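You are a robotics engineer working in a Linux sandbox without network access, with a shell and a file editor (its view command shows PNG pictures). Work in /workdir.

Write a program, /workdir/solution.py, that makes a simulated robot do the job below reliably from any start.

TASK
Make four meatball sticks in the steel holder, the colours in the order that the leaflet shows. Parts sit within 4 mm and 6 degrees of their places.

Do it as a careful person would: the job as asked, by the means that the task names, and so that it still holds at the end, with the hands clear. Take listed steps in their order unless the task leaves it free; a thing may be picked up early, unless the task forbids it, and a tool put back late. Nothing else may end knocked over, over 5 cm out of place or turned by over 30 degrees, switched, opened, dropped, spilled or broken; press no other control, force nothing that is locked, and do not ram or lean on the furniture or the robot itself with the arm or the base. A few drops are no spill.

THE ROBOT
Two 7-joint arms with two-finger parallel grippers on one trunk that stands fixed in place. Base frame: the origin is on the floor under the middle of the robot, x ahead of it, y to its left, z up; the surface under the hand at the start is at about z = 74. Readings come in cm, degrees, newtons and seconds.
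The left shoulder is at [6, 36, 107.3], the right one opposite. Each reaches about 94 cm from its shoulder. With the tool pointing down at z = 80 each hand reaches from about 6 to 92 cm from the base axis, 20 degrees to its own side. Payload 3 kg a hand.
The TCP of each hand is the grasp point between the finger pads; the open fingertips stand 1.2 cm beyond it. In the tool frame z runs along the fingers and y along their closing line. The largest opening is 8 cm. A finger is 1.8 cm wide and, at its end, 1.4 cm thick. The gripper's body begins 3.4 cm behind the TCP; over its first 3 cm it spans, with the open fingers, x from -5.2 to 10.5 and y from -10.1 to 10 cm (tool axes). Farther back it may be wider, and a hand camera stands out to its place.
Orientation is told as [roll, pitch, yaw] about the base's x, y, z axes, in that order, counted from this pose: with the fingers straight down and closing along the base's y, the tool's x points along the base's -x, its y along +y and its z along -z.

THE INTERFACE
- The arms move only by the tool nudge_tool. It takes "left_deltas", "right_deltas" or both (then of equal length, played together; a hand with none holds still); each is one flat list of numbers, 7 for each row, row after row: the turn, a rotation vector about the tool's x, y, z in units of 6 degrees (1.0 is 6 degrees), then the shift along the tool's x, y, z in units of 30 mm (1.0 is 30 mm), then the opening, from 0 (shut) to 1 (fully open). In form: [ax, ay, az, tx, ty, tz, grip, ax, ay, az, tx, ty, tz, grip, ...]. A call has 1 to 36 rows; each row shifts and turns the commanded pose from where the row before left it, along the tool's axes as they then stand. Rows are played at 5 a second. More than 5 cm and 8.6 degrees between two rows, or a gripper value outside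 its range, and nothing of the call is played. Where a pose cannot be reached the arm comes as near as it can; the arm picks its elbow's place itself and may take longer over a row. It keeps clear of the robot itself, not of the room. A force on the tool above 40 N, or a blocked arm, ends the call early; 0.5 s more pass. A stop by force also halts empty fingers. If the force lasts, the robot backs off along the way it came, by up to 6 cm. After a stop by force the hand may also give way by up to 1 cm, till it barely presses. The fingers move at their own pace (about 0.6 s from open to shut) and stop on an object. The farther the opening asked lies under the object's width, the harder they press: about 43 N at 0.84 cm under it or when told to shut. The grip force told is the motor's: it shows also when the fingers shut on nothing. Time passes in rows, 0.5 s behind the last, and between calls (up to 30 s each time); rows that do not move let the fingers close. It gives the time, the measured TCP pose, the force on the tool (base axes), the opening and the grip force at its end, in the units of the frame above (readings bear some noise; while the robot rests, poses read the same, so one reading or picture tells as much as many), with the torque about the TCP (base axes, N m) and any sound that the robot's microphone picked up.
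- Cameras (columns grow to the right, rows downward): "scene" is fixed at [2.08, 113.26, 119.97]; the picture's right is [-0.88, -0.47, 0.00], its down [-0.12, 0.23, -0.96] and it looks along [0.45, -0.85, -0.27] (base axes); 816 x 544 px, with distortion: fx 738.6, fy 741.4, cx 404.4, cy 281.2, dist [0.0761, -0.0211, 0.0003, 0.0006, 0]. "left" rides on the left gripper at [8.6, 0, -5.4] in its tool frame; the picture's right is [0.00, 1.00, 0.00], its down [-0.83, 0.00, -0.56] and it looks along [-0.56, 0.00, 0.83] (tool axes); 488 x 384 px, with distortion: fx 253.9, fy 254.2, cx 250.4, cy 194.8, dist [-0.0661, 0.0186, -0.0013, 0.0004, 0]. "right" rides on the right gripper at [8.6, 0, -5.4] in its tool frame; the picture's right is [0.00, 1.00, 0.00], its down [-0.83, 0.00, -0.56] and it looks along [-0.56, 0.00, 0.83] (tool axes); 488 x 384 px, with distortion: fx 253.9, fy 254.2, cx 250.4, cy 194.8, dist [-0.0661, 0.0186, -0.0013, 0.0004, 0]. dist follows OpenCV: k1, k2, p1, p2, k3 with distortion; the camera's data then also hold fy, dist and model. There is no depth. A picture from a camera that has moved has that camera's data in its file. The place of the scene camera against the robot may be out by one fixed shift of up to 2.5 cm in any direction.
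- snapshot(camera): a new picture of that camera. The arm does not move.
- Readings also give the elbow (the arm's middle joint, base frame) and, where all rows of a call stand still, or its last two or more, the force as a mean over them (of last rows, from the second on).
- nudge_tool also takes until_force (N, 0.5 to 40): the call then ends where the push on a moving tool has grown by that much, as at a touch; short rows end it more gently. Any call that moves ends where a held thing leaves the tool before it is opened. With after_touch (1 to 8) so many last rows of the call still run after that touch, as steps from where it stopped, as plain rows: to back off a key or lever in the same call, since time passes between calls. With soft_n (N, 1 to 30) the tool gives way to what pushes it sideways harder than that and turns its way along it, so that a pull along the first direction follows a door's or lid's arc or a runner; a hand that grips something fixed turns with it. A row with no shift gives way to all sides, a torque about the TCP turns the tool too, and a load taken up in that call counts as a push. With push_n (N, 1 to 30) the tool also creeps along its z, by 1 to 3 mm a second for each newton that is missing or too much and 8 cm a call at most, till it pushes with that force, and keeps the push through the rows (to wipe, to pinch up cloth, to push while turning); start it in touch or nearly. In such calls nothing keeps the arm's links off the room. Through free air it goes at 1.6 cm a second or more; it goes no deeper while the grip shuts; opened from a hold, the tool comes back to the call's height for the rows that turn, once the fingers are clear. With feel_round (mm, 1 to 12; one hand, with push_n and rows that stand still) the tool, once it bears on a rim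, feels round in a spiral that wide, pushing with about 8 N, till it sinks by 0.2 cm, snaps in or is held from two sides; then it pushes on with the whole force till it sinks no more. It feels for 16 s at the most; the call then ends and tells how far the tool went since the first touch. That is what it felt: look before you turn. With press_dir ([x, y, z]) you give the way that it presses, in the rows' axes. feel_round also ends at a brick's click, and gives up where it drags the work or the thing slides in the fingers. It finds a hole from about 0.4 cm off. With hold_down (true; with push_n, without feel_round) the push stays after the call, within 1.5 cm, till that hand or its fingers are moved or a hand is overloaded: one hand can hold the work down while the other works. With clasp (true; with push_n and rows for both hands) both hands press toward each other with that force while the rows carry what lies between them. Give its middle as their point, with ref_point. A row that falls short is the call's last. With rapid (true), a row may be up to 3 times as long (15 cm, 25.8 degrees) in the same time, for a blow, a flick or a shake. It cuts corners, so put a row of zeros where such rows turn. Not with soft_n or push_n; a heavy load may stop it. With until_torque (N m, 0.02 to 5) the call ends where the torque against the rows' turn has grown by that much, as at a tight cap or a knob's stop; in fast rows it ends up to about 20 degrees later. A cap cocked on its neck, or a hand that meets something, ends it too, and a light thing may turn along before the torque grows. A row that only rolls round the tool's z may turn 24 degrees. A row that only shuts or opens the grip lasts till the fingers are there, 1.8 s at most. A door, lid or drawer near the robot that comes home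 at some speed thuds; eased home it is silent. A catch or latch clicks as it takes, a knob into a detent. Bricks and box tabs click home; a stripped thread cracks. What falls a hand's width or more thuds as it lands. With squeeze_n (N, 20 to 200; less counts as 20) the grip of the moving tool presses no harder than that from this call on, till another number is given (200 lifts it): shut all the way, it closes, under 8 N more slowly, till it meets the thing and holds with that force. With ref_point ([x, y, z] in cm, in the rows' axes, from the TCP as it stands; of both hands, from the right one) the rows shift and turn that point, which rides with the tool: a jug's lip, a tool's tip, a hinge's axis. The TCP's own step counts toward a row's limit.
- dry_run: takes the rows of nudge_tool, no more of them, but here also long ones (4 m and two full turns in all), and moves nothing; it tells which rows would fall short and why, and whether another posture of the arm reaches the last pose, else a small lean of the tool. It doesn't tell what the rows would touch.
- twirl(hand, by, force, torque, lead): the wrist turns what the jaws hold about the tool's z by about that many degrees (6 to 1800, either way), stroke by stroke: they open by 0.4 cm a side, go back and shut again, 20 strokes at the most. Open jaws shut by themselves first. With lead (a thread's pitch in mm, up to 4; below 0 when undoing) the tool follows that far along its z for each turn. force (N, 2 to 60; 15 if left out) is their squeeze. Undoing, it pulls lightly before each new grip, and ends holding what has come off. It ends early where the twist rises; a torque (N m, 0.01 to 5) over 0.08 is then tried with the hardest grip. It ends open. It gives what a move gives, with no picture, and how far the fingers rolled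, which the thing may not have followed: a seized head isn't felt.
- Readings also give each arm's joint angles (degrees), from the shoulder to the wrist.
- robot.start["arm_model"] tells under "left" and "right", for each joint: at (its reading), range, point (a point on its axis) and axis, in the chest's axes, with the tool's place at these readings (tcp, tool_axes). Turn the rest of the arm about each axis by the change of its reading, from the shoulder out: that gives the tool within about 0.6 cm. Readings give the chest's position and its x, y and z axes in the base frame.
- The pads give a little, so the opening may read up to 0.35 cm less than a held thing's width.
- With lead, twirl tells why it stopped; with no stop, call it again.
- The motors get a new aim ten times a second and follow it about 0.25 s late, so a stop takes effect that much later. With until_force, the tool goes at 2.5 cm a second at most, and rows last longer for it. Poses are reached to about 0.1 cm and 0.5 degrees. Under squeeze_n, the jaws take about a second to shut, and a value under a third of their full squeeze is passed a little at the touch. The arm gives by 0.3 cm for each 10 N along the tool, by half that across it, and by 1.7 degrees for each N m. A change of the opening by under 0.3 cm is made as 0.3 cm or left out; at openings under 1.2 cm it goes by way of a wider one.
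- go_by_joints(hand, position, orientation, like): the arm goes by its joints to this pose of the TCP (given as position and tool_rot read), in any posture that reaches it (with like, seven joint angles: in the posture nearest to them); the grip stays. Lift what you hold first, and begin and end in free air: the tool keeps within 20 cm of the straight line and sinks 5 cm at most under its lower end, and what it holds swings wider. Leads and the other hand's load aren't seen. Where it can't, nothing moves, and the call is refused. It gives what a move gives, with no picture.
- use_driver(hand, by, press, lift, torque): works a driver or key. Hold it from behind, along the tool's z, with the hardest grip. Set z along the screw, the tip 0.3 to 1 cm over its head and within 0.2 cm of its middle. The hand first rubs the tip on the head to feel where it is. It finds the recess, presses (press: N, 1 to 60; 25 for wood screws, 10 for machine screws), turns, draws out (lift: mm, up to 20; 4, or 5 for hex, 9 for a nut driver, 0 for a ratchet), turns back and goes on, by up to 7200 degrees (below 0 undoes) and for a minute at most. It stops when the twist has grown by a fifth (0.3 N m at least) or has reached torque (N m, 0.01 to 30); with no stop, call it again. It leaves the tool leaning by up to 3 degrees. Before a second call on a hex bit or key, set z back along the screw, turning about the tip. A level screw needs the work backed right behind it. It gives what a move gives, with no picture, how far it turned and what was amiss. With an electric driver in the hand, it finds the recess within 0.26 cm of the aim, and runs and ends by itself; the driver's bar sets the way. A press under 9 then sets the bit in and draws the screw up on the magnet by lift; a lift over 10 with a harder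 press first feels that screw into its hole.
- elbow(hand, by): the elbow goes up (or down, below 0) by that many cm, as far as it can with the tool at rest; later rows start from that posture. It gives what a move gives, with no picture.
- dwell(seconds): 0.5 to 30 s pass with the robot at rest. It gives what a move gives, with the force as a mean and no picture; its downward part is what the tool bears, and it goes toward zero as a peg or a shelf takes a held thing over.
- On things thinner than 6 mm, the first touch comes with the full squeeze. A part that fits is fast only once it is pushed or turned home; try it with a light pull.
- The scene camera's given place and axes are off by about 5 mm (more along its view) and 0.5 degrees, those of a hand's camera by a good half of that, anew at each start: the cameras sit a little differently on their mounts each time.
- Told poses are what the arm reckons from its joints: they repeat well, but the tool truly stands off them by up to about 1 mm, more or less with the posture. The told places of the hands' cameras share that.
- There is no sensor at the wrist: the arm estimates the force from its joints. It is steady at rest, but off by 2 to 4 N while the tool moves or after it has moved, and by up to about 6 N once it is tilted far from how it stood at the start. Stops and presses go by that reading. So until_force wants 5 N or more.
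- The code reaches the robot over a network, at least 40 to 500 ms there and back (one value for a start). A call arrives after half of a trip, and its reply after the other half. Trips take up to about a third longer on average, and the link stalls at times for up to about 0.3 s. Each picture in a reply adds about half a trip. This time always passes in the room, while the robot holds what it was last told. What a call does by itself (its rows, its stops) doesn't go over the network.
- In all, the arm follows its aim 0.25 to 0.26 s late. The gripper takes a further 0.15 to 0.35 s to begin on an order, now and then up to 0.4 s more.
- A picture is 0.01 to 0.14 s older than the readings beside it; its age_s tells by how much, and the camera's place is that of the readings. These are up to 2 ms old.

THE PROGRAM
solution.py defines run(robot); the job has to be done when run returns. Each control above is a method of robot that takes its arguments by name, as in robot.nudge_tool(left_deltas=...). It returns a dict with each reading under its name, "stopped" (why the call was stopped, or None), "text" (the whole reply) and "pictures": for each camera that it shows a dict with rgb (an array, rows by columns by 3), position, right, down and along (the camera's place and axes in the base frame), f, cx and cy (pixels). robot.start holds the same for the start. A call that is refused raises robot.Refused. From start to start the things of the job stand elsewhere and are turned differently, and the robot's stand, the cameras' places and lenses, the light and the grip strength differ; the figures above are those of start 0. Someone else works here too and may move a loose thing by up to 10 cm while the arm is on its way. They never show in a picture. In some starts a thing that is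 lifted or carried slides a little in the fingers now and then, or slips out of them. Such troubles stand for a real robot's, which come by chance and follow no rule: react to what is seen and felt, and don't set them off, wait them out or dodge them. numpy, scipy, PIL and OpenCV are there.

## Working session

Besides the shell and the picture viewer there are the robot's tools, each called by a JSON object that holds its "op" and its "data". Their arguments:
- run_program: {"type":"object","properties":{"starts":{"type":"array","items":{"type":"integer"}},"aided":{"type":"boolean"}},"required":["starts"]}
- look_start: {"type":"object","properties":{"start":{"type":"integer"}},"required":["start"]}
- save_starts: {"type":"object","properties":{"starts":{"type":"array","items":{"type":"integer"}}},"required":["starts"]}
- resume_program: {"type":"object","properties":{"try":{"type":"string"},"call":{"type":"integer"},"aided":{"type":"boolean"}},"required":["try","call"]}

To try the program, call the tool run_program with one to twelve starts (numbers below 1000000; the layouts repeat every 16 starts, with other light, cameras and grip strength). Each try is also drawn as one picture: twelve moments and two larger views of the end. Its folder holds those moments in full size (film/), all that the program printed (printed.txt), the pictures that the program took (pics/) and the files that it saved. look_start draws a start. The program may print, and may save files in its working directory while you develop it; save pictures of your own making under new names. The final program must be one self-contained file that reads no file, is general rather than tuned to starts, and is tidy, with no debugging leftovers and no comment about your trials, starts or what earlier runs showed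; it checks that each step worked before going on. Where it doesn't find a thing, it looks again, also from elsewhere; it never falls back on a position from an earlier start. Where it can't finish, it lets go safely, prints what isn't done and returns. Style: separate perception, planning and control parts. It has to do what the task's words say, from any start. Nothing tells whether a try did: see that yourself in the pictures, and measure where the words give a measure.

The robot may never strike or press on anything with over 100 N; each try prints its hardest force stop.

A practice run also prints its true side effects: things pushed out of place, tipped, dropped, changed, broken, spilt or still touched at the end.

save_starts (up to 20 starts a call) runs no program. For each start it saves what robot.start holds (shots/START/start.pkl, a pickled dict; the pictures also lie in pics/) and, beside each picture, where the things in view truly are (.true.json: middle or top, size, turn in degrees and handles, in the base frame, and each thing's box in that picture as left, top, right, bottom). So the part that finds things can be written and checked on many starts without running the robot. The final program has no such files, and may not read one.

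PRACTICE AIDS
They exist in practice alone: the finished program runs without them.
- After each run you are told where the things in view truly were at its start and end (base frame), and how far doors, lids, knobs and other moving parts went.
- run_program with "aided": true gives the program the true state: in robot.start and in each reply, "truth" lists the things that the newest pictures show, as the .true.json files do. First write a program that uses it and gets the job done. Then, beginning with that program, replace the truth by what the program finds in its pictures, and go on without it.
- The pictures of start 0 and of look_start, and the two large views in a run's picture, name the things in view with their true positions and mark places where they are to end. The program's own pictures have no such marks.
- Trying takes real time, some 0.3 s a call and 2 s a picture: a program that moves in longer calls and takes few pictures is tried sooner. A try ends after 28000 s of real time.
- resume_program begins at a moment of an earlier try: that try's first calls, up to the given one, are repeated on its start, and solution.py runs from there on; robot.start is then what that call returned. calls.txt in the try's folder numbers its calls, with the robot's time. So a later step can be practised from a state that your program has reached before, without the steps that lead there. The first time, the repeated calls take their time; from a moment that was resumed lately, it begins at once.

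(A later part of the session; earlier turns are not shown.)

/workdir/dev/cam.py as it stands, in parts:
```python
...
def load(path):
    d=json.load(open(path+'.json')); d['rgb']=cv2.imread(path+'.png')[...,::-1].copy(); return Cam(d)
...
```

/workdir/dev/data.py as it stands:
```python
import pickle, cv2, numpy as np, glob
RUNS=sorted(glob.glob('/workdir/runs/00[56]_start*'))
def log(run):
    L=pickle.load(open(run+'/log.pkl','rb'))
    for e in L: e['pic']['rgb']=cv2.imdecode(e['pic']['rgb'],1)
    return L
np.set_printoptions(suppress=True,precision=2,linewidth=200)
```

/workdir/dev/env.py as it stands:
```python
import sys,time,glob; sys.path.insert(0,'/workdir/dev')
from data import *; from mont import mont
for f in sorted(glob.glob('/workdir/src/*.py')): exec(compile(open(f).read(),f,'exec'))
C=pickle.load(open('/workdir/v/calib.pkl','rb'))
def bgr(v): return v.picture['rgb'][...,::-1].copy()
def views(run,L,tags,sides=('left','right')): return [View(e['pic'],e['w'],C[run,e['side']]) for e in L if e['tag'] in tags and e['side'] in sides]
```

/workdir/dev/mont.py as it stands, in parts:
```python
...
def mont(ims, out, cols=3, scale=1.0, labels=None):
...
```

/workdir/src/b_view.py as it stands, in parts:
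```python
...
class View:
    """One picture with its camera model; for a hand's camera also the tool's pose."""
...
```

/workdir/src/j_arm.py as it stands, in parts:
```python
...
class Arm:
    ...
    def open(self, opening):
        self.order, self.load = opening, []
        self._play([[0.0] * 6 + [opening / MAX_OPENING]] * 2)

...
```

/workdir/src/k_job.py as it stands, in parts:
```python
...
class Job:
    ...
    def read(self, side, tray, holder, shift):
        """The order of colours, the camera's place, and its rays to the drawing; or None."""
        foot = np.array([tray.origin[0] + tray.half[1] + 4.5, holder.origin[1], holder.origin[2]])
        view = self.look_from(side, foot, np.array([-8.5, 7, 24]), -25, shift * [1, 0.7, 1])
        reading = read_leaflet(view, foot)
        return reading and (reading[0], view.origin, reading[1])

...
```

```bash
cd /workdir; grep -v "^ *#\|look V" runs/008_start0/out.txt | cut -c1-200 | sed -n '48,$p' | grep -v "grasp\|take_ball\|> stack_reaches\|> thread_ball\|> examine"| head -90; tail -12 runs/008_start0/out.txt | cut -c1-250
```

```text
    > measure_stick  t=169
    = measure_stick  -> (S[65.67 -9.72 76.33]>[66.17 -9.69 90.32], V170)
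    = held_ball (V170, [-0.02 -0.    0.52]) -> ([-0.08 -0.02  0.6 ], [-0.15 -0.01 -0.99])
      = ball_shown_at (V179, [65.67 -9.67 80.53]) -> True
    = stack_reaches  -> True
> add_ball (2) t=181
  = plan_ball  -> Plan(0 prawn@[46.48 12.1  75.24] right pick [46.48 12.1  75.79  0.    0.    0.  ] place [0. 0.])
  = examine  -> [-0.03 -0.03  1.  ]
    > measure_stick  t=192
    = measure_stick  -> (S[65.68 -3.18 76.33]>[65.56 -3.81 90.31], V192)
    = held_ball (V192, [-0.03 -0.    0.54]) -> ([-0.17 -0.01  0.61], None)
    > set_ball_down (prawn ball, [-0.17 -0.01  0.61], [ 0.01 -0.01 -1.  ]) t=196
      = plan_set_down  -> [44.58  0.01 75.94  0.    0.    0.  ]
> add_ball (2) t=204
  = plan_ball  -> Plan(0 prawn@[44.7  -0.01 75.24] right pick [44.7  -0.01 75.79  0.    0.    0.  ] place [0. 0.])
  = examine  -> [-0.04 -0.02  1.  ]
    > measure_stick  t=213
    = measure_stick  -> (S[65.74 -3.19 76.33]>[65.62 -3.82 90.31], V212)
    = held_ball (V212, [-0.02 -0.    0.54]) -> ([-0.11 -0.01  0.62], None)
    > set_ball_down (prawn ball, [-0.11 -0.01  0.62], [ 0.01 -0.01 -1.  ]) t=217
      = plan_set_down  -> [44.64  0.01 75.96  0.    0.    0.  ]
> add_ball (2) t=226
  = plan_ball  -> Plan(0 prawn@[44.75  0.03 75.24] right pick [44.75  0.03 75.79  0.    0.    0.  ] place [0. 0.])
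  = examine  -> [-0.03 -0.02  1.  ]
    > measure_stick  t=235
    = measure_stick  -> (S[65.69 -3.16 76.33]>[65.58 -3.8  90.31], V231)
    = held_ball (V231, [-0.01  0.    0.41]) -> ([-0.12 -0.01  0.52], None)
    > set_ball_down (prawn ball, [-0.12 -0.01  0.52], [-0.  0. -1.]) t=238
      = plan_set_down  -> [44.63  0.01 75.86  0.    0.    0.  ]
> add_ball (2) t=248
  = plan_ball  -> Plan(0 prawn@[44.77 -0.02 75.24] right pick [44.77 -0.02 75.79  0.    0.    0.  ] place [0. 0.])
  = examine  -> [-0.04 -0.01  1.  ]
    > measure_stick  t=258
    = measure_stick  -> (S[65.7  -3.17 76.33]>[65.59 -3.8  90.31], V253)
    = held_ball (V253, [ 0.   -0.    0.51]) -> ([-0.09 -0.01  0.6 ], None)
    > set_ball_down (prawn ball, [-0.09 -0.01  0.6 ], [ 0.01  0.   -1.  ]) t=261
      = plan_set_down  -> [44.66  0.01 75.94  0.    0.    0.  ]
> add_ball (2) t=271
  = plan_ball  -> Plan(0 prawn@[44.74  0.01 75.24] right pick [44.74  0.01 75.79  0.    0.    0.  ] place [0. 0.])
  = examine  -> [-0.04 -0.02  1.  ]
    > measure_stick  t=279
    = measure_stick  -> (S[65.7  -3.16 76.33]>[65.61 -3.8  90.31], V274)
    = held_ball (V274, [0.04 0.   0.52]) -> ([-0.06 -0.01  0.62], None)
    > set_ball_down (prawn ball, [-0.06 -0.01  0.62], [ 0. -0. -1.]) t=283
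      = plan_set_down  -> [44.69  0.01 75.95  0.    0.    0.  ]
> add_ball (2) t=292
  = plan_ball  -> Plan(0 prawn@[44.74  0.08 75.24] right pick [44.74  0.08 75.79  0.    0.    0.  ] place [0. 0.])
  = examine  -> [-0.04 -0.02  1.  ]
    > measure_stick  t=303
    = measure_stick  -> (S[65.69 -3.16 76.33]>[65.6  -3.8  90.31], V296)
    = held_ball (V296, [ 0.05 -0.    0.54]) -> ([-0.06 -0.    0.64], None)
    > set_ball_down (prawn ball, [-0.06 -0.    0.64], [-0. -0. -1.]) t=307
      = plan_set_down  -> [44.69  0.   75.97  0.    0.    0.  ]
> add_ball (2) t=316
  = plan_ball  -> Plan(0 prawn@[44.73 -0.05 75.24] right pick [44.73 -0.05 75.79  0.    0.    0.  ] place [0. 0.])
  = examine  -> [-0.03  0.    1.  ]
    > measure_stick  t=325
    = measure_stick  -> (S[65.73 -3.18 76.33]>[65.63 -3.82 90.31], V317)
    = held_ball (V317, [-0.07 -0.    0.57]) -> ([-0.17 -0.01  0.66], None)
    > set_ball_down (prawn ball, [-0.17 -0.01  0.66], [ 0. -0. -1.]) t=328
      = plan_set_down  -> [44.58  0.01 75.99  0.    0.    0.  ]
> add_ball (2) t=338
  = plan_ball  -> Plan(0 prawn@[44.82  0.05 75.24] right pick [44.82  0.05 75.79  0.    0.    0.  ] place [0. 0.])
  = examine  -> [-0.04 -0.01  1.  ]
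    > measure_stick  t=347
    = measure_stick  -> (S[65.73 -3.2  76.33]>[65.65 -3.83 90.31], V339)
    = held_ball (V339, [ 0.05 -0.    0.57]) -> ([-0.04 -0.01  0.67], [-0.07 -0.03 -1.  ])
      = ball_shown_at (V348, [65.66 -3.17 80.53]) -> True
    = stack_reaches  -> True
> add_ball (1) t=361
  = plan_ball  -> Plan(10 fish @[ 74.14 -23.7   76.14] right pick [ 74.14 -23.7   76.69   0.     0.     0.  ] place [0. 0.])
  = examine  -> [-0.02  0.08  1.  ]
    > measure_stick  t=372
    = measure_stick  -> (S[65.6   3.29 76.33]>[66.17  3.01 90.31], V362)
    = held_ball (V362, [ 0.01 -0.    0.58]) -> ([ 0.05 -0.06  0.55], [-0.09  0.02 -1.  ])
      = ball_shown_at (V371, [65.65  3.33 80.53]) -> True
    = stack_reaches  -> True
> add_ball (0) t=388
  = plan_ball  -> Plan(4 black@[52.63 26.39 75.24] left pick [52.63 26.39 75.79  0.    0.    0.  ] place [0. 0.])
  = examine  -> [0.03 0.08 1.  ]
    > measure_stick  t=403
    = measure_stick  -> (S[65.61  9.74 76.35]>[66.27  9.45 90.33], V387)
    = held_ball (V387, [-0.01 -0.    0.53]) -> ([-0.11 -0.    0.57], [-0.15  0.   -0.99])
      = ball_shown_at (V394, [65.65  9.73 80.55]) -> True
    = stack_reaches  -> True
> add_ball (0) t=416
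  = plan_ball  -> Plan(2 fish @[71.92 36.95 75.24] left pick [ 71.92  36.95  75.79   0.     0.   -75.  ] place [0. 0.])
  = examine  -> [-0.06  0.01  1.  ]
    > measure_stick  t=425
    = measure_stick  -> (S[65.55  9.7  76.35]>[65.51  9.69 90.35], V406)
    > grasp ([44.54 -0.   75.79  0.    0.    0.  ], 2.80) t=530
        #501 l 6 F [44.58, 0.01, 75.89] [0.1, 0.1, 0.2] w 4.61 [-0.3, 0.1, 0.8] 
        #502 l 1  [44.56, 0.0, 75.89] [-0.2, -0.1, -0.3] w 2.64 [-0.3, 0.4, 1.1] 
      #503 l 3  [44.58, 0.05, 82.86] [-0.2, -0.1, -0.3] w 2.64 [-0.3, -0.3, 0.3] 
  = take_ball  -> ([ 0.02 -0.    0.65], [-0. -0. -1.])
  > thread_ball (1, prawn ball, [ 0.02 -0.    0.65], [-0. -0. -1.], [65.65  3.28 90.34  0.    0.    0.  ]) t=535
    > measure_stick  t=535
        #505 l 9  [55.86, 0.02, 89.61] [0.1, -0.1, 0.2] w 2.17 [-0.7, 0.3, -2.1] stopped in row 5 (left hand): the held thing left the tool; the commanded pose is now the measured one heard: thud
!! the left hand did not get through
> let_go () t=536
!! Not done: holding.
real 404.0920214653015 cpu 25.085427715
```

```bash
cd /workdir; cat >> dev/env.py <<'E'
import json,os
def RV(run,n):
    run=glob.glob('/workdir/runs/%s*'%run)[0] if not os.path.isdir(str(run)) else run
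    side,op,err,truth=pickle.load(open(run+'/views.pkl','rb'))[n]
    f='%s/pics/%03d_%s'%(run,n,side); j=json.load(open(f+'.json')); j['rgb']=cv2.imread(f+'.png')[...,::-1]
    v=View(j,op,err); v.truth=truth; return v
E
ls runs/008_start0/pics | head -12 | xargs; cat runs/008_start0/pics/037_right.json; python - <<'E'
exec(open('/workdir/dev/env.py').read())
ims=[bgr(RV('008',n)) for n in(37,43,179)]+[cv2.resize(bgr(RV('008',n))[200:384,130:364],(488,384),interpolation=cv2.INTER_CUBIC) for n in(170,192,406)]
mont(ims,'/workdir/v/m.png',3)
E
```

```text
000_left.json 000_left.png 000_right.json 000_right.png 000_scene.json 000_scene.png 006_left.json 006_left.png 009_left.json 009_left.png 012_left.json 012_left.pngcat: runs/008_start0/pics/037_right.json: No such file or directory
Traceback (most recent call last):
  File "<stdin>", line 2, in <module>
  File "<string>", line 11, in RV
FileNotFoundError: [Errno 2] No such file or directory: '/workdir/runs/008_start0/pics/037_right.json'
```

View /workdir/v/m.png

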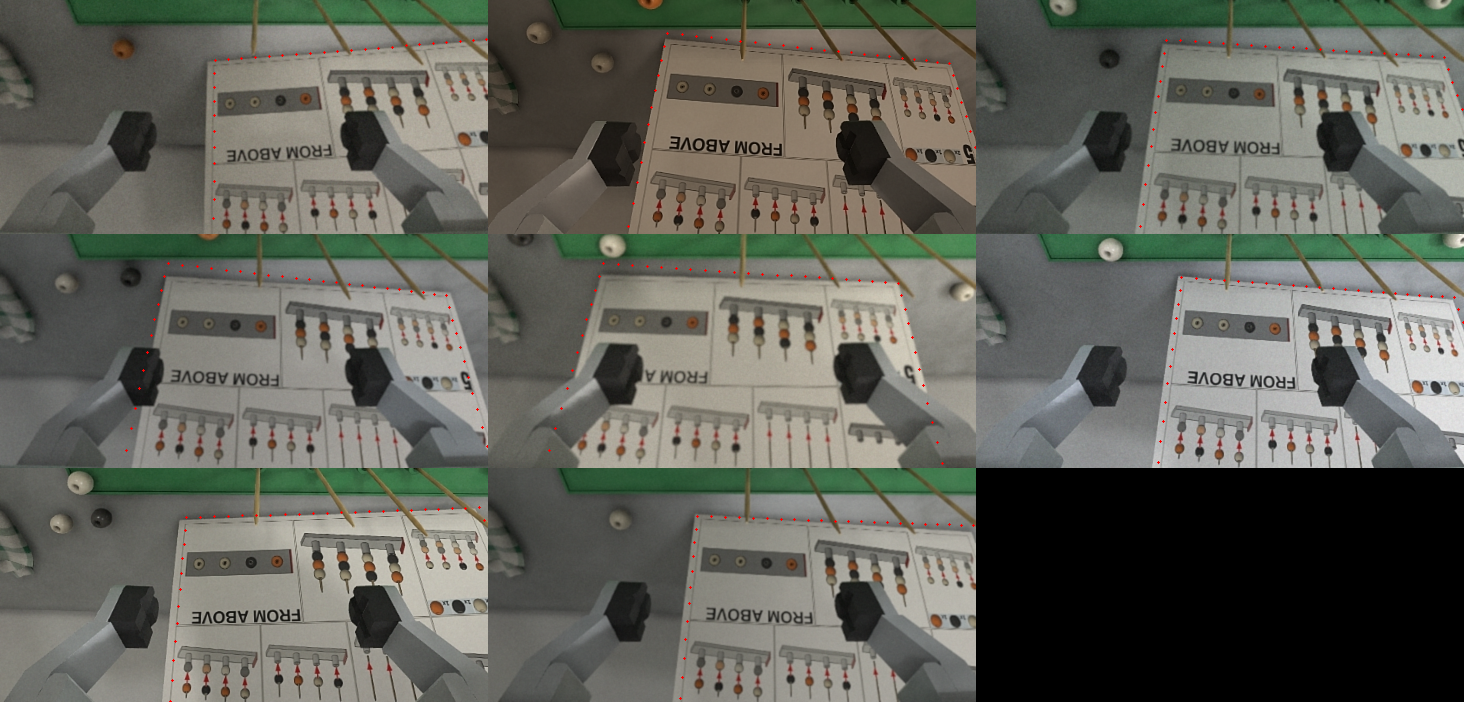

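```bash
cd /workdir; ls runs/008_start0/pics/*.png | xargs -n1 basename | xargs; grep -c "look V" runs/008_start0/out.txt; df -h /workdir | tail -1; du -sh runs
```

```text
000_left.png 000_right.png 000_scene.png 006_left.png 009_left.png 012_left.png 016_left.png 022_right.png 025_right.png 028_right.png 032_right.png 035_right.png 038_right.png 042_right.png 045_right.png 048_right.png 052_right.png 055_right.png 061_left.png 065_left.png 068_left.png 072_left.png 074_left.png 085_left.png 093_left.png 095_left.png 099_left.png 101_left.png 112_left.png 122_left.png 124_left.png 128_left.png 130_left.png 139_left.png 149_left.png 151_left.png 157_right.png 159_right.png 169_right.png 176_right.png 179_right.png 182_right.png 192_right.png 194_right.png 204_right.png 208_right.png 217_right.png 219_right.png 229_right.png 238_right.png 241_right.png 251_right.png 259_right.png 261_right.png 273_right.png 283_right.png 285_right.png 297_right.png 305_right.png 307_right.png 319_right.png 329_right.png 331_right.png 342_right.png 351_right.png 353_right.png 365_right.png 374_right.png 376_right.png 386_right.png 389_right.png 399_right.png 401_right.png 410_right.png 416_left.png 425_left.png 427_left.png 434_left.png 438_left.png 445_left.png 447_left.png 456_left.png 460_left.png 468_left.png 470_left.png 479_left.png 488_left.png 490_left.png 501_left.png 510_left.png 512_left.png 521_left.png 530_left.png 532_left.png 542_left.png
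92
/dev/vda        252G  1.7G   80G   3% /
262M	runs
```

```bash
cd /workdir; python - <<'E'
p='dev/env.py'; s=open(p).read()
s=s[:s.index('def RV')]+'''import functools
@functools.lru_cache(None)
def _rv(run):
    run=sorted(glob.glob('/workdir/runs/%s*'%run))[0]; V=pickle.load(open(run+'/views.pkl','rb'))
    F=sorted((f for f in glob.glob(run+'/pics/*.png') if not os.path.basename(f).startswith('000_')),key=lambda f:int(os.path.basename(f).split('_')[0]))
    return {n:(f[:-4],*V[n]) for n,f in zip(sorted(V),F)}
def RV(run,n):
    f,side,op,err,truth=_rv(run)[n]; j=json.load(open(f+'.json')); j['rgb']=cv2.imread(f+'.png')[...,::-1]
    v=View(j,op,err); v.truth=truth; return v
'''
open(p,'w').write(s)
E
python - <<'E'
exec(open('/workdir/dev/env.py').read())
ims=[bgr(RV('008',n)) for n in(37,43,179)]+[cv2.resize(bgr(RV('008',n))[200:384,130:364],(488,384),interpolation=cv2.INTER_CUBIC) for n in(170,192,406)]
mont(ims,'/workdir/v/m.png',3)
E
```

```text
(no output)
```

View /workdir/v/m.png

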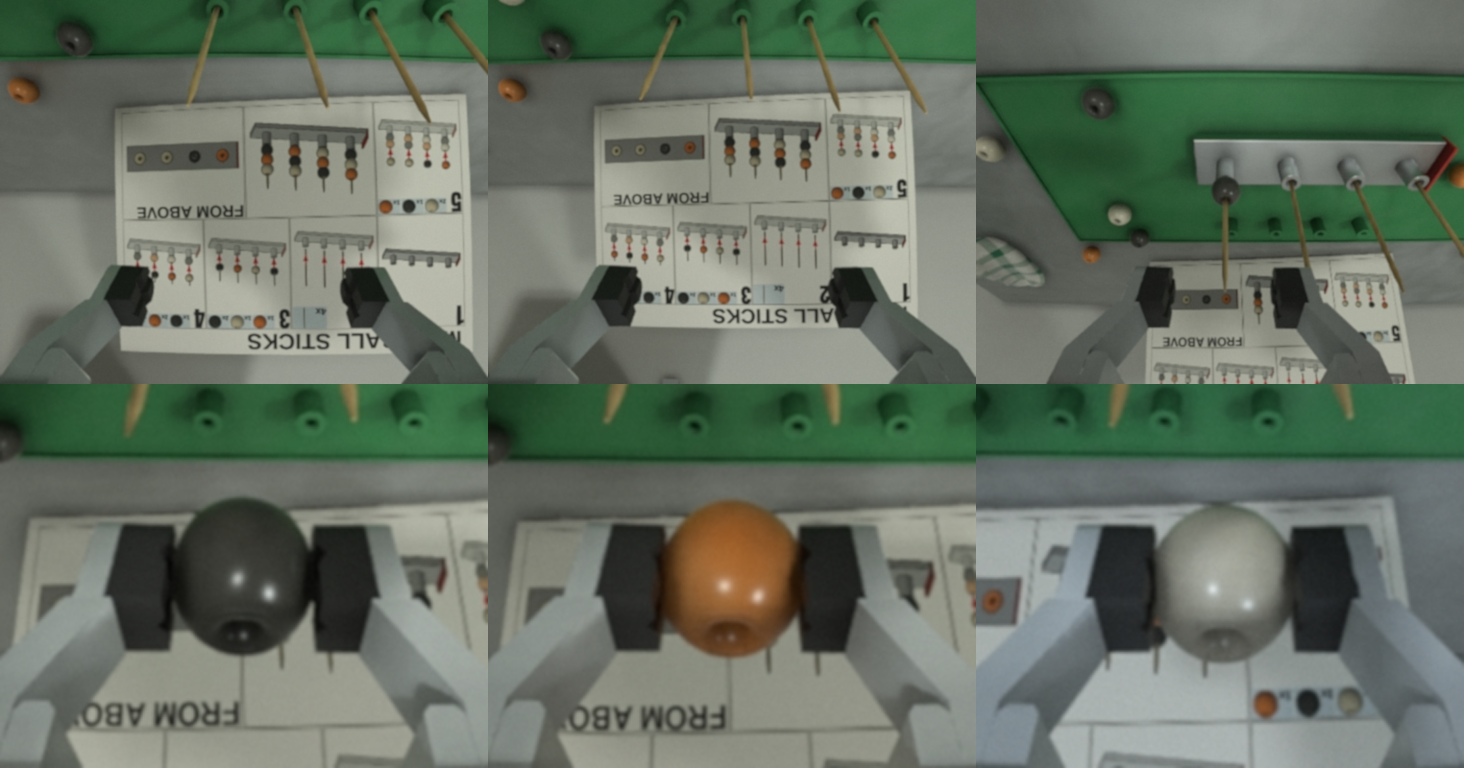

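```bash
cd /workdir; cat build.sh; wc -l src/*; cat src/a_head.py src/b_view.py src/c_calib.py src/d_holder.py
```

```text
cd /workdir; cat src/*.py > solution.py; [ "$1" = final ] || cat dev/tail.py >> solution.py; python -m py_compile solution.py
   78 src/a_head.py
  102 src/b_view.py
   57 src/c_calib.py
  108 src/d_holder.py
  163 src/e_ball.py
  118 src/f_stick.py
   58 src/g_leaflet.py
   53 src/h_scene.py
  263 src/i_plan.py
   93 src/j_arm.py
  383 src/k_job.py
 1476 total
"""Make four meatball sticks in the steel holder, in the leaflet's order of colours.

Parts: geometry, perception, planning, control, and the job that ties them together.
Lengths are in cm and angles in degrees. A pose is [x, y, z, roll, pitch, yaw] in the base frame.
"""
import itertools
from dataclasses import dataclass, field

import cv2
import numpy as np
from scipy import ndimage
from scipy.optimize import least_squares, minimize
from scipy.spatial.transform import Rotation

# ======================================================================================
# Geometry: sizes of the parts and of the robot, and small helpers
# ======================================================================================

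TABLE_Z = 74.0                      # nominal; the true level is measured from the holder
TRAY_FLOOR, TRAY_RIM = 0.9, 1.3     # heights over the table, as are the next four
PLATE_TOP, SOCKET_TOP, BORE_TOP, BORE_BOTTOM = 2.1, 5.3, 4.9, 2.3
PLATE_HALF = np.array([13.0, 3.0])
SOCKET_PITCH, SOCKET_RADIUS = 6.5, 1.0
STICK_LENGTH, STICK_RADIUS = 14.0, 0.2
BALL_RADIUS, BALL_HALF, MOUTH_RADIUS = 1.4, 1.2, 0.45
STICKS, LAYERS = 4, 3
LEAFLET_LEAN, LEAFLET_HALF = np.radians(30), 21.0
SHELF_HEIGHT = 39.5
MAX_OPENING, SQUEEZE = 8.0, 20.0
PRAWN, FISH, BLACK = "prawn ball", "fish ball", "black meatball"

UP = np.array([0.0, 0.0, 1.0])
TOOL_DOWN = np.diag([-1.0, 1.0, -1.0])
CAMERA_PLACE = np.array([8.62, 0.0, -5.43])
CAMERA_AXES = Rotation.from_euler("zy", [90.0, -34.26], degrees=True).as_matrix()
SHOULDER = {"left": np.array([6.0, 36.0, 107.3]), "right": np.array([6.0, -36.0, 107.3])}


def unit(v):
    v = np.asarray(v, float)
    return v / np.linalg.norm(v, axis=-1, keepdims=True)


def heading(degrees):
    """The level unit vector at this angle from the base's x."""
    return np.array([np.cos(np.radians(degrees)), np.sin(np.radians(degrees)), 0.0])


def bearing(v):
    return np.degrees(np.arctan2(v[1], v[0]))


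def angle_between(a, b):
    return np.degrees(np.arccos(np.clip(np.dot(unit(a), unit(b)), -1, 1)))


def across(v):
    """Two unit vectors square to v (or to each row of v) and to each other."""
    first = unit(np.cross(v, [0.31, 0.95, 0.02]))
    return first, np.cross(unit(v), first)


def axes_of(pose):
    """The tool's axes, as columns, at this pose."""
    return Rotation.from_euler("xyz", pose[3:], degrees=True).as_matrix() @ TOOL_DOWN


def make_pose(place, yaw=0.0, pitch=0.0):
    return np.array([*place, 0.0, pitch, yaw], float)


def shifted(pose, shift):
    return np.r_[pose[:3] + shift, pose[3:]]


def box_corners(low, high):
    return np.array(list(itertools.product(*zip(low, high))), float)


# ======================================================================================
# Perception
# ======================================================================================

class View:
    """One picture with its camera model; for a hand's camera also the tool's pose."""

    def __init__(self, picture, opening=None, mount_error=np.zeros(6)):
        self.picture, self.opening = picture, opening
        self.rgb = picture["rgb"].astype(np.float32)
        self.smooth = blur(self.rgb, 0.8)
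        red, green, blue = np.moveaxis(np.log(self.smooth + 12), 2, 0)
        self.lightness = np.maximum(red, green)
        self.warmth, self.redness = red - blue, red - green
        self.matrix = np.array([[picture["f"], 0, picture["cx"]],
                                [0, picture.get("fy", picture["f"]), picture["cy"]], [0, 0, 1.0]])
        self.dist = np.asarray(picture.get("dist", np.zeros(5)), float)
        self.told_origin = np.asarray(picture["position"], float)
        self.told_axes = np.array([picture["right"], picture["down"], picture["along"]], float).T
        self.tool_axes = self.told_axes @ CAMERA_AXES.T
        self.tcp = self.told_origin - self.tool_axes @ CAMERA_PLACE
        self.remount(mount_error)
        self.free = self._free_of_fingers()

    def remount(self, error):
        """Correct the told camera by a shift (tool axes) and a turn (camera axes, degrees)."""
        self.origin = self.told_origin + self.tool_axes @ error[:3]
        self.axes = self.told_axes @ Rotation.from_rotvec(error[3:], degrees=True).as_matrix()

    def from_tool(self, points):
        return self.tcp + np.asarray(points) @ self.tool_axes.T

    def to_tool(self, points):
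        return (np.asarray(points) - self.tcp) @ self.tool_axes

    def project(self, points):
        """Pixels of base-frame points; what lies behind or far aside lands outside the picture."""
        q = (np.asarray(points) - self.origin) @ self.axes
        depth = np.maximum(q[..., 2], 1e-3)
        x, y = np.clip(q[..., 0] / depth, -1.7, 1.7), np.clip(q[..., 1] / depth, -1.7, 1.7)
        k1, k2, p1, p2, k3 = self.dist
        r2 = x * x + y * y
        gain = 1 + r2 * (k1 + r2 * (k2 + r2 * k3))
        u = x * gain + 2 * p1 * x * y + p2 * (r2 + 2 * x * x)
        v = y * gain + p1 * (r2 + 2 * y * y) + 2 * p2 * x * y
        return np.stack([u, v], -1) * np.diag(self.matrix)[:2] + self.matrix[:2, 2]

    def rays(self, pixels):
        pixels = np.asarray(pixels, float)
        flat = cv2.undistortPointsIter(pixels.reshape(-1, 1, 2), self.matrix, self.dist, None, None,
                                       (cv2.TERM_CRITERIA_COUNT, 12, 0))[:, 0]
        return unit(np.c_[flat, np.ones(len(flat))] @ self.axes.T).reshape(*pixels.shape[:-1], 3)

    def on_level(self, pixels, z):
        """Where the pixels' rays meet the level z; rays that don't go down end far away."""
        rays = self.rays(pixels)
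        return self.origin + rays * ((z - self.origin[2]) / np.minimum(rays[..., 2:], -0.02))

    def sees(self, pixels):
        """Which pixels lie in the picture and are not hidden by the camera's own fingers."""
        return sample(self.free, pixels) > 0.99

    def _free_of_fingers(self):
        free = np.ones(self.rgb.shape[:2], np.float32)
        if self.opening is not None:
            half = self.opening / 2
            for side in (-1, 1):
                tip = box_corners([-1.0, half - 0.1, -0.8], [1.0, half + 1.5, 1.3])
                root = box_corners([-1.1, half + 0.6, -3.6], [1.2, half + 2.9, -2.0])
                pixels = self.project(self.from_tool(np.r_[tip, root] * [1, side, 1]))
                cv2.fillConvexPoly(free, cv2.convexHull(np.round(pixels).astype(np.int32)), 0)
        return free


def sample(image, pixels):
    """Bilinear values of an image at an array of pixels; zero outside of it."""
    flat = np.asarray(pixels, np.float32).reshape(-1, 2)
    count = len(flat)
    grid = np.pad(flat, ((0, -count % 512), (0, 0))).reshape(-1, 512, 2)
    values = cv2.remap(image, grid, None, cv2.INTER_LINEAR)
    return values.reshape(-1, *image.shape[2:])[:count].reshape(np.shape(pixels)[:-1] + image.shape[2:])


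def blur(image, sigma):
    return cv2.GaussianBlur(image, (0, 0), sigma)


def crest(profiles):
    """The highest point of each row, to a fraction of a step, and its value."""
    rows = np.arange(len(profiles))
    at = profiles[:, 1:-1].argmax(1) + 1
    before, top, after = (profiles[rows, at + k] for k in (-1, 0, 1))
    bend = np.minimum(before - 2 * top + after, -1e-9)
    return at + np.clip((before - after) / (2 * bend), -1, 1), top


def peaks(score, spacing, least):
    """Indices of the local maxima of a map that pass a least value, best first."""
    found = np.argwhere((score == ndimage.maximum_filter(score, spacing)) & (score > least))
    return found[np.argsort(-score[tuple(found.T)])]


# ---- a hand camera's mount, from the finger pads ---------------------------------------

def pad_edges(opening):
    """Points on the edges of the two black pads, and their outward normals (tool frame)."""
    front, end, back, top, waist = 0.875, 0.96, 0.93, -0.54, 0.83
    edges = [((front, 0.15, end), (front, back - 0.15, end), (0, 0, 1)),
             ((front, back, end - 0.2), (front, back, top + 0.15), (0, 1, 0)),
             ((-front, 0.15, top), (-front, waist - 0.15, top), (-1, 0, 0)),
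             ((0.5, waist, top), (-0.6, waist, top), (0, 1, 0))]
    points = np.array([np.linspace(a, b, 8) for a, b, _ in edges]) + [0, opening / 2, 0]
    normals = np.array([[normal] for *_, normal in edges], float)
    mirror = [1, -1, 1]
    return np.r_[points, points * mirror], np.r_[normals, normals * mirror]


def calibrate_mount(views):
    """The mount error that lays the pads' model over the pads in pictures of one hand's camera.

    Gives the error and how far the edges then still miss, in cm.
    """
    steps = np.arange(-0.9, 0.91, 0.075)
    shifts = np.array(list(itertools.product(steps, repeat=3)))
    contrast = np.zeros(len(shifts))
    for view in views:
        view.remount(np.zeros(6))
        image = blur(np.log(view.rgb.mean(2) + 5), 1.2)
        points, normals = pad_edges(view.opening)
        for way in (-1, 1):
            probe = (points + 0.12 * way * normals)[:, ::3].reshape(-1, 3)
            contrast += way * sample(image, view.project(view.from_tool(probe - shifts[:, None]))).sum(1)
    error = np.r_[shifts[contrast.argmax()], 0, 0, 0]

    for reach in (0.2, 0.12):
        offsets, seen = np.linspace(-reach, reach, 21), []
        for view in views:
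            view.remount(error)
            points, normals = pad_edges(view.opening)
            probe = points[:, :, None] + normals[:, :, None] * offsets[:, None]
            profiles = sample(blur(view.rgb.mean(2), 0.8), view.project(view.from_tool(probe)))
            at, _ = crest(np.gradient(profiles.mean(1), axis=1))
            edge = points + normals * np.interp(at, range(len(offsets)), offsets)[:, None, None]
            ends = view.project(view.from_tool(edge[:, [0, -1]]))
            normal = unit(ends[:, 1] - ends[:, 0])[:, ::-1] * [1, -1]
            seen.append((view, points.mean(1), ends.mean(1), normal))

        def misses(error):
            gaps = []
            for view, points, pixels, normal in seen:
                view.remount(error)
                gaps.append(((view.project(view.from_tool(points)) - pixels) * normal).sum(1))
            return np.concatenate(gaps)

        error = least_squares(lambda e: np.r_[misses(e), e[3:] * [6, 6, 1]], error,
                              loss="cauchy", f_scale=0.5).x
    return error, np.median(np.abs(misses(error))) * np.linalg.norm(CAMERA_PLACE) / views[0].matrix[0, 0]


# ---- tray and holder -----------------------------------------------------------------

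@dataclass
class Frame:
    """A level frame: a thing's middle, the way of its long side, and its half sizes."""
    origin: np.ndarray
    yaw: float
    half: np.ndarray

    @property
    def axes(self):
        return np.array([heading(self.yaw), heading(self.yaw + 90), UP]).T

    def outer(self, local):
        return self.origin + np.asarray(local) @ self.axes.T

    def inner(self, points):
        return (np.asarray(points) - self.origin) @ self.axes

    def outside(self, points):
        """How far the points lie outside the outline, seen from above (below 0: inside)."""
        return (np.abs(self.inner(points)[..., :2]) - self.half).max(-1)


def is_green(rgb):
    return (rgb[..., 1] > 1.3 * rgb[..., 0]) & (rgb[..., 1] > 1.15 * rgb[..., 2]) & (rgb[..., 1] > 25)


def is_red(rgb):
    return (rgb[..., 0] > 1.5 * rgb[..., 1]) & (rgb[..., 1] < 1.35 * rgb[..., 2]) & (rgb[..., 0] > 30)


def plan_view(views, test, z):
    """A grid of points at level z and the share of the views in which each passes a colour test."""
    x, y = np.meshgrid(np.arange(25, 110, 0.25), np.arange(-80, 80, 0.25), indexing="ij")
    points = np.dstack([x, y, np.full(x.shape, z)])
    passed, seen = np.zeros(x.shape), np.zeros(x.shape)
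    for view in views:
        pixels = view.project(points)
        weight = view.sees(pixels) / np.linalg.norm(points - view.origin, axis=2) ** 3
        passed += weight * sample(test(view.smooth).astype(np.float32), pixels)
        seen += weight
    return points, np.where(seen > 0, passed / np.maximum(seen, 1e-12), np.nan)


def largest_patch(points, mask, width):
    """The box round the largest part of a mask that is at least this wide, or None."""
    brush = cv2.getStructuringElement(cv2.MORPH_ELLIPSE, (int(4 * width) | 1,) * 2)
    labels, count = ndimage.label(cv2.morphologyEx(mask.astype(np.uint8), cv2.MORPH_OPEN, brush))
    if count == 0:
        return None
    patch = points[labels == np.bincount(labels.ravel())[1:].argmax() + 1]
    middle, size, yaw = cv2.minAreaRect(patch[:, :2].astype(np.float32))
    yaw = (yaw + (90 if size[1] > size[0] else 0)) % 180
    return Frame(np.r_[middle, patch[0, 2]], yaw, np.array(sorted(size, reverse=True)) / 2)


def find_tray(views, table_z):
    points, green = plan_view(views, is_green, table_z + TRAY_FLOOR)
    tray = largest_patch(points, green > 0.5, 2.0)
    return tray if tray is not None and tray.half[0] > PLATE_HALF[0] else None


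def find_holder(views, tray, table_z):
    """The holder's rough frame, on the table, with the long axis toward the red end; or None."""
    points, green = plan_view(views, is_green, table_z + PLATE_TOP)
    plate = largest_patch(points, (green < 0.5) & (tray.outside(points) < -1.5), 4.0)
    if plate is None or np.abs(plate.half - PLATE_HALF).max() > 2.5:
        return None
    _, red = plan_view(views, is_red, table_z + PLATE_TOP + 0.5)
    along = plate.inner(points[(red > 0.3) & (plate.outside(points) < 2.0)])[:, 0]
    if len(along) < 20:
        return None
    return Frame(np.r_[plate.origin[:2], table_z], plate.yaw - 180 * (np.median(along) < 0), PLATE_HALF)


def socket_place(holder, index, height):
    """A point on a socket's axis, at a height over the table; sockets count from the red end."""
    return holder.outer([((STICKS - 1) / 2 - index) * SOCKET_PITCH, 0, height])


def fit_holder(views, holder):
    """Fit the holder's frame to the dark bores of its empty sockets; None if they are not found."""
    steps = np.arange(-2.0, 2.01, 0.05)
    patch = np.dstack([*np.meshgrid(steps, steps, indexing="ij"), np.zeros((len(steps),) * 2)])
    within = np.linalg.norm(patch, axis=2) < 1.3
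    sightings = []
    for view, index in itertools.product(views, range(STICKS)):
        points = socket_place(holder, index, BORE_TOP) + patch
        pixels = view.project(points)
        if view.sees(pixels[within]).all() and angle_between(view.origin - points[0, 0], UP) < 42:
            light = sample(view.lightness, pixels)
            depth = (blur(light, 7.0) - blur(light, 2.0)) * within
            if depth.max() > 0.15:
                bore = np.average(points, axis=(0, 1), weights=np.maximum(depth - 0.8 * depth.max(), 0))
                sightings.append((index, view.origin, unit(bore - view.origin)))
    if len({index for index, *_ in sightings}) < 3:
        return None

    def misses(p):
        frame = Frame(p[:3], p[3], PLATE_HALF)
        return np.array([np.cross(ray, socket_place(frame, index, BORE_TOP) - origin)
                         for index, origin, ray in sightings])

    best = least_squares(lambda p: np.r_[misses(p).ravel(), 0.2 * (p[2] - holder.origin[2])],
                         np.r_[holder.origin, holder.yaw], loss="soft_l1", f_scale=0.06).x
    return Frame(best[:3], best[3], PLATE_HALF) if np.median(np.linalg.norm(misses(best), axis=1)) < 0.15 else None
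```

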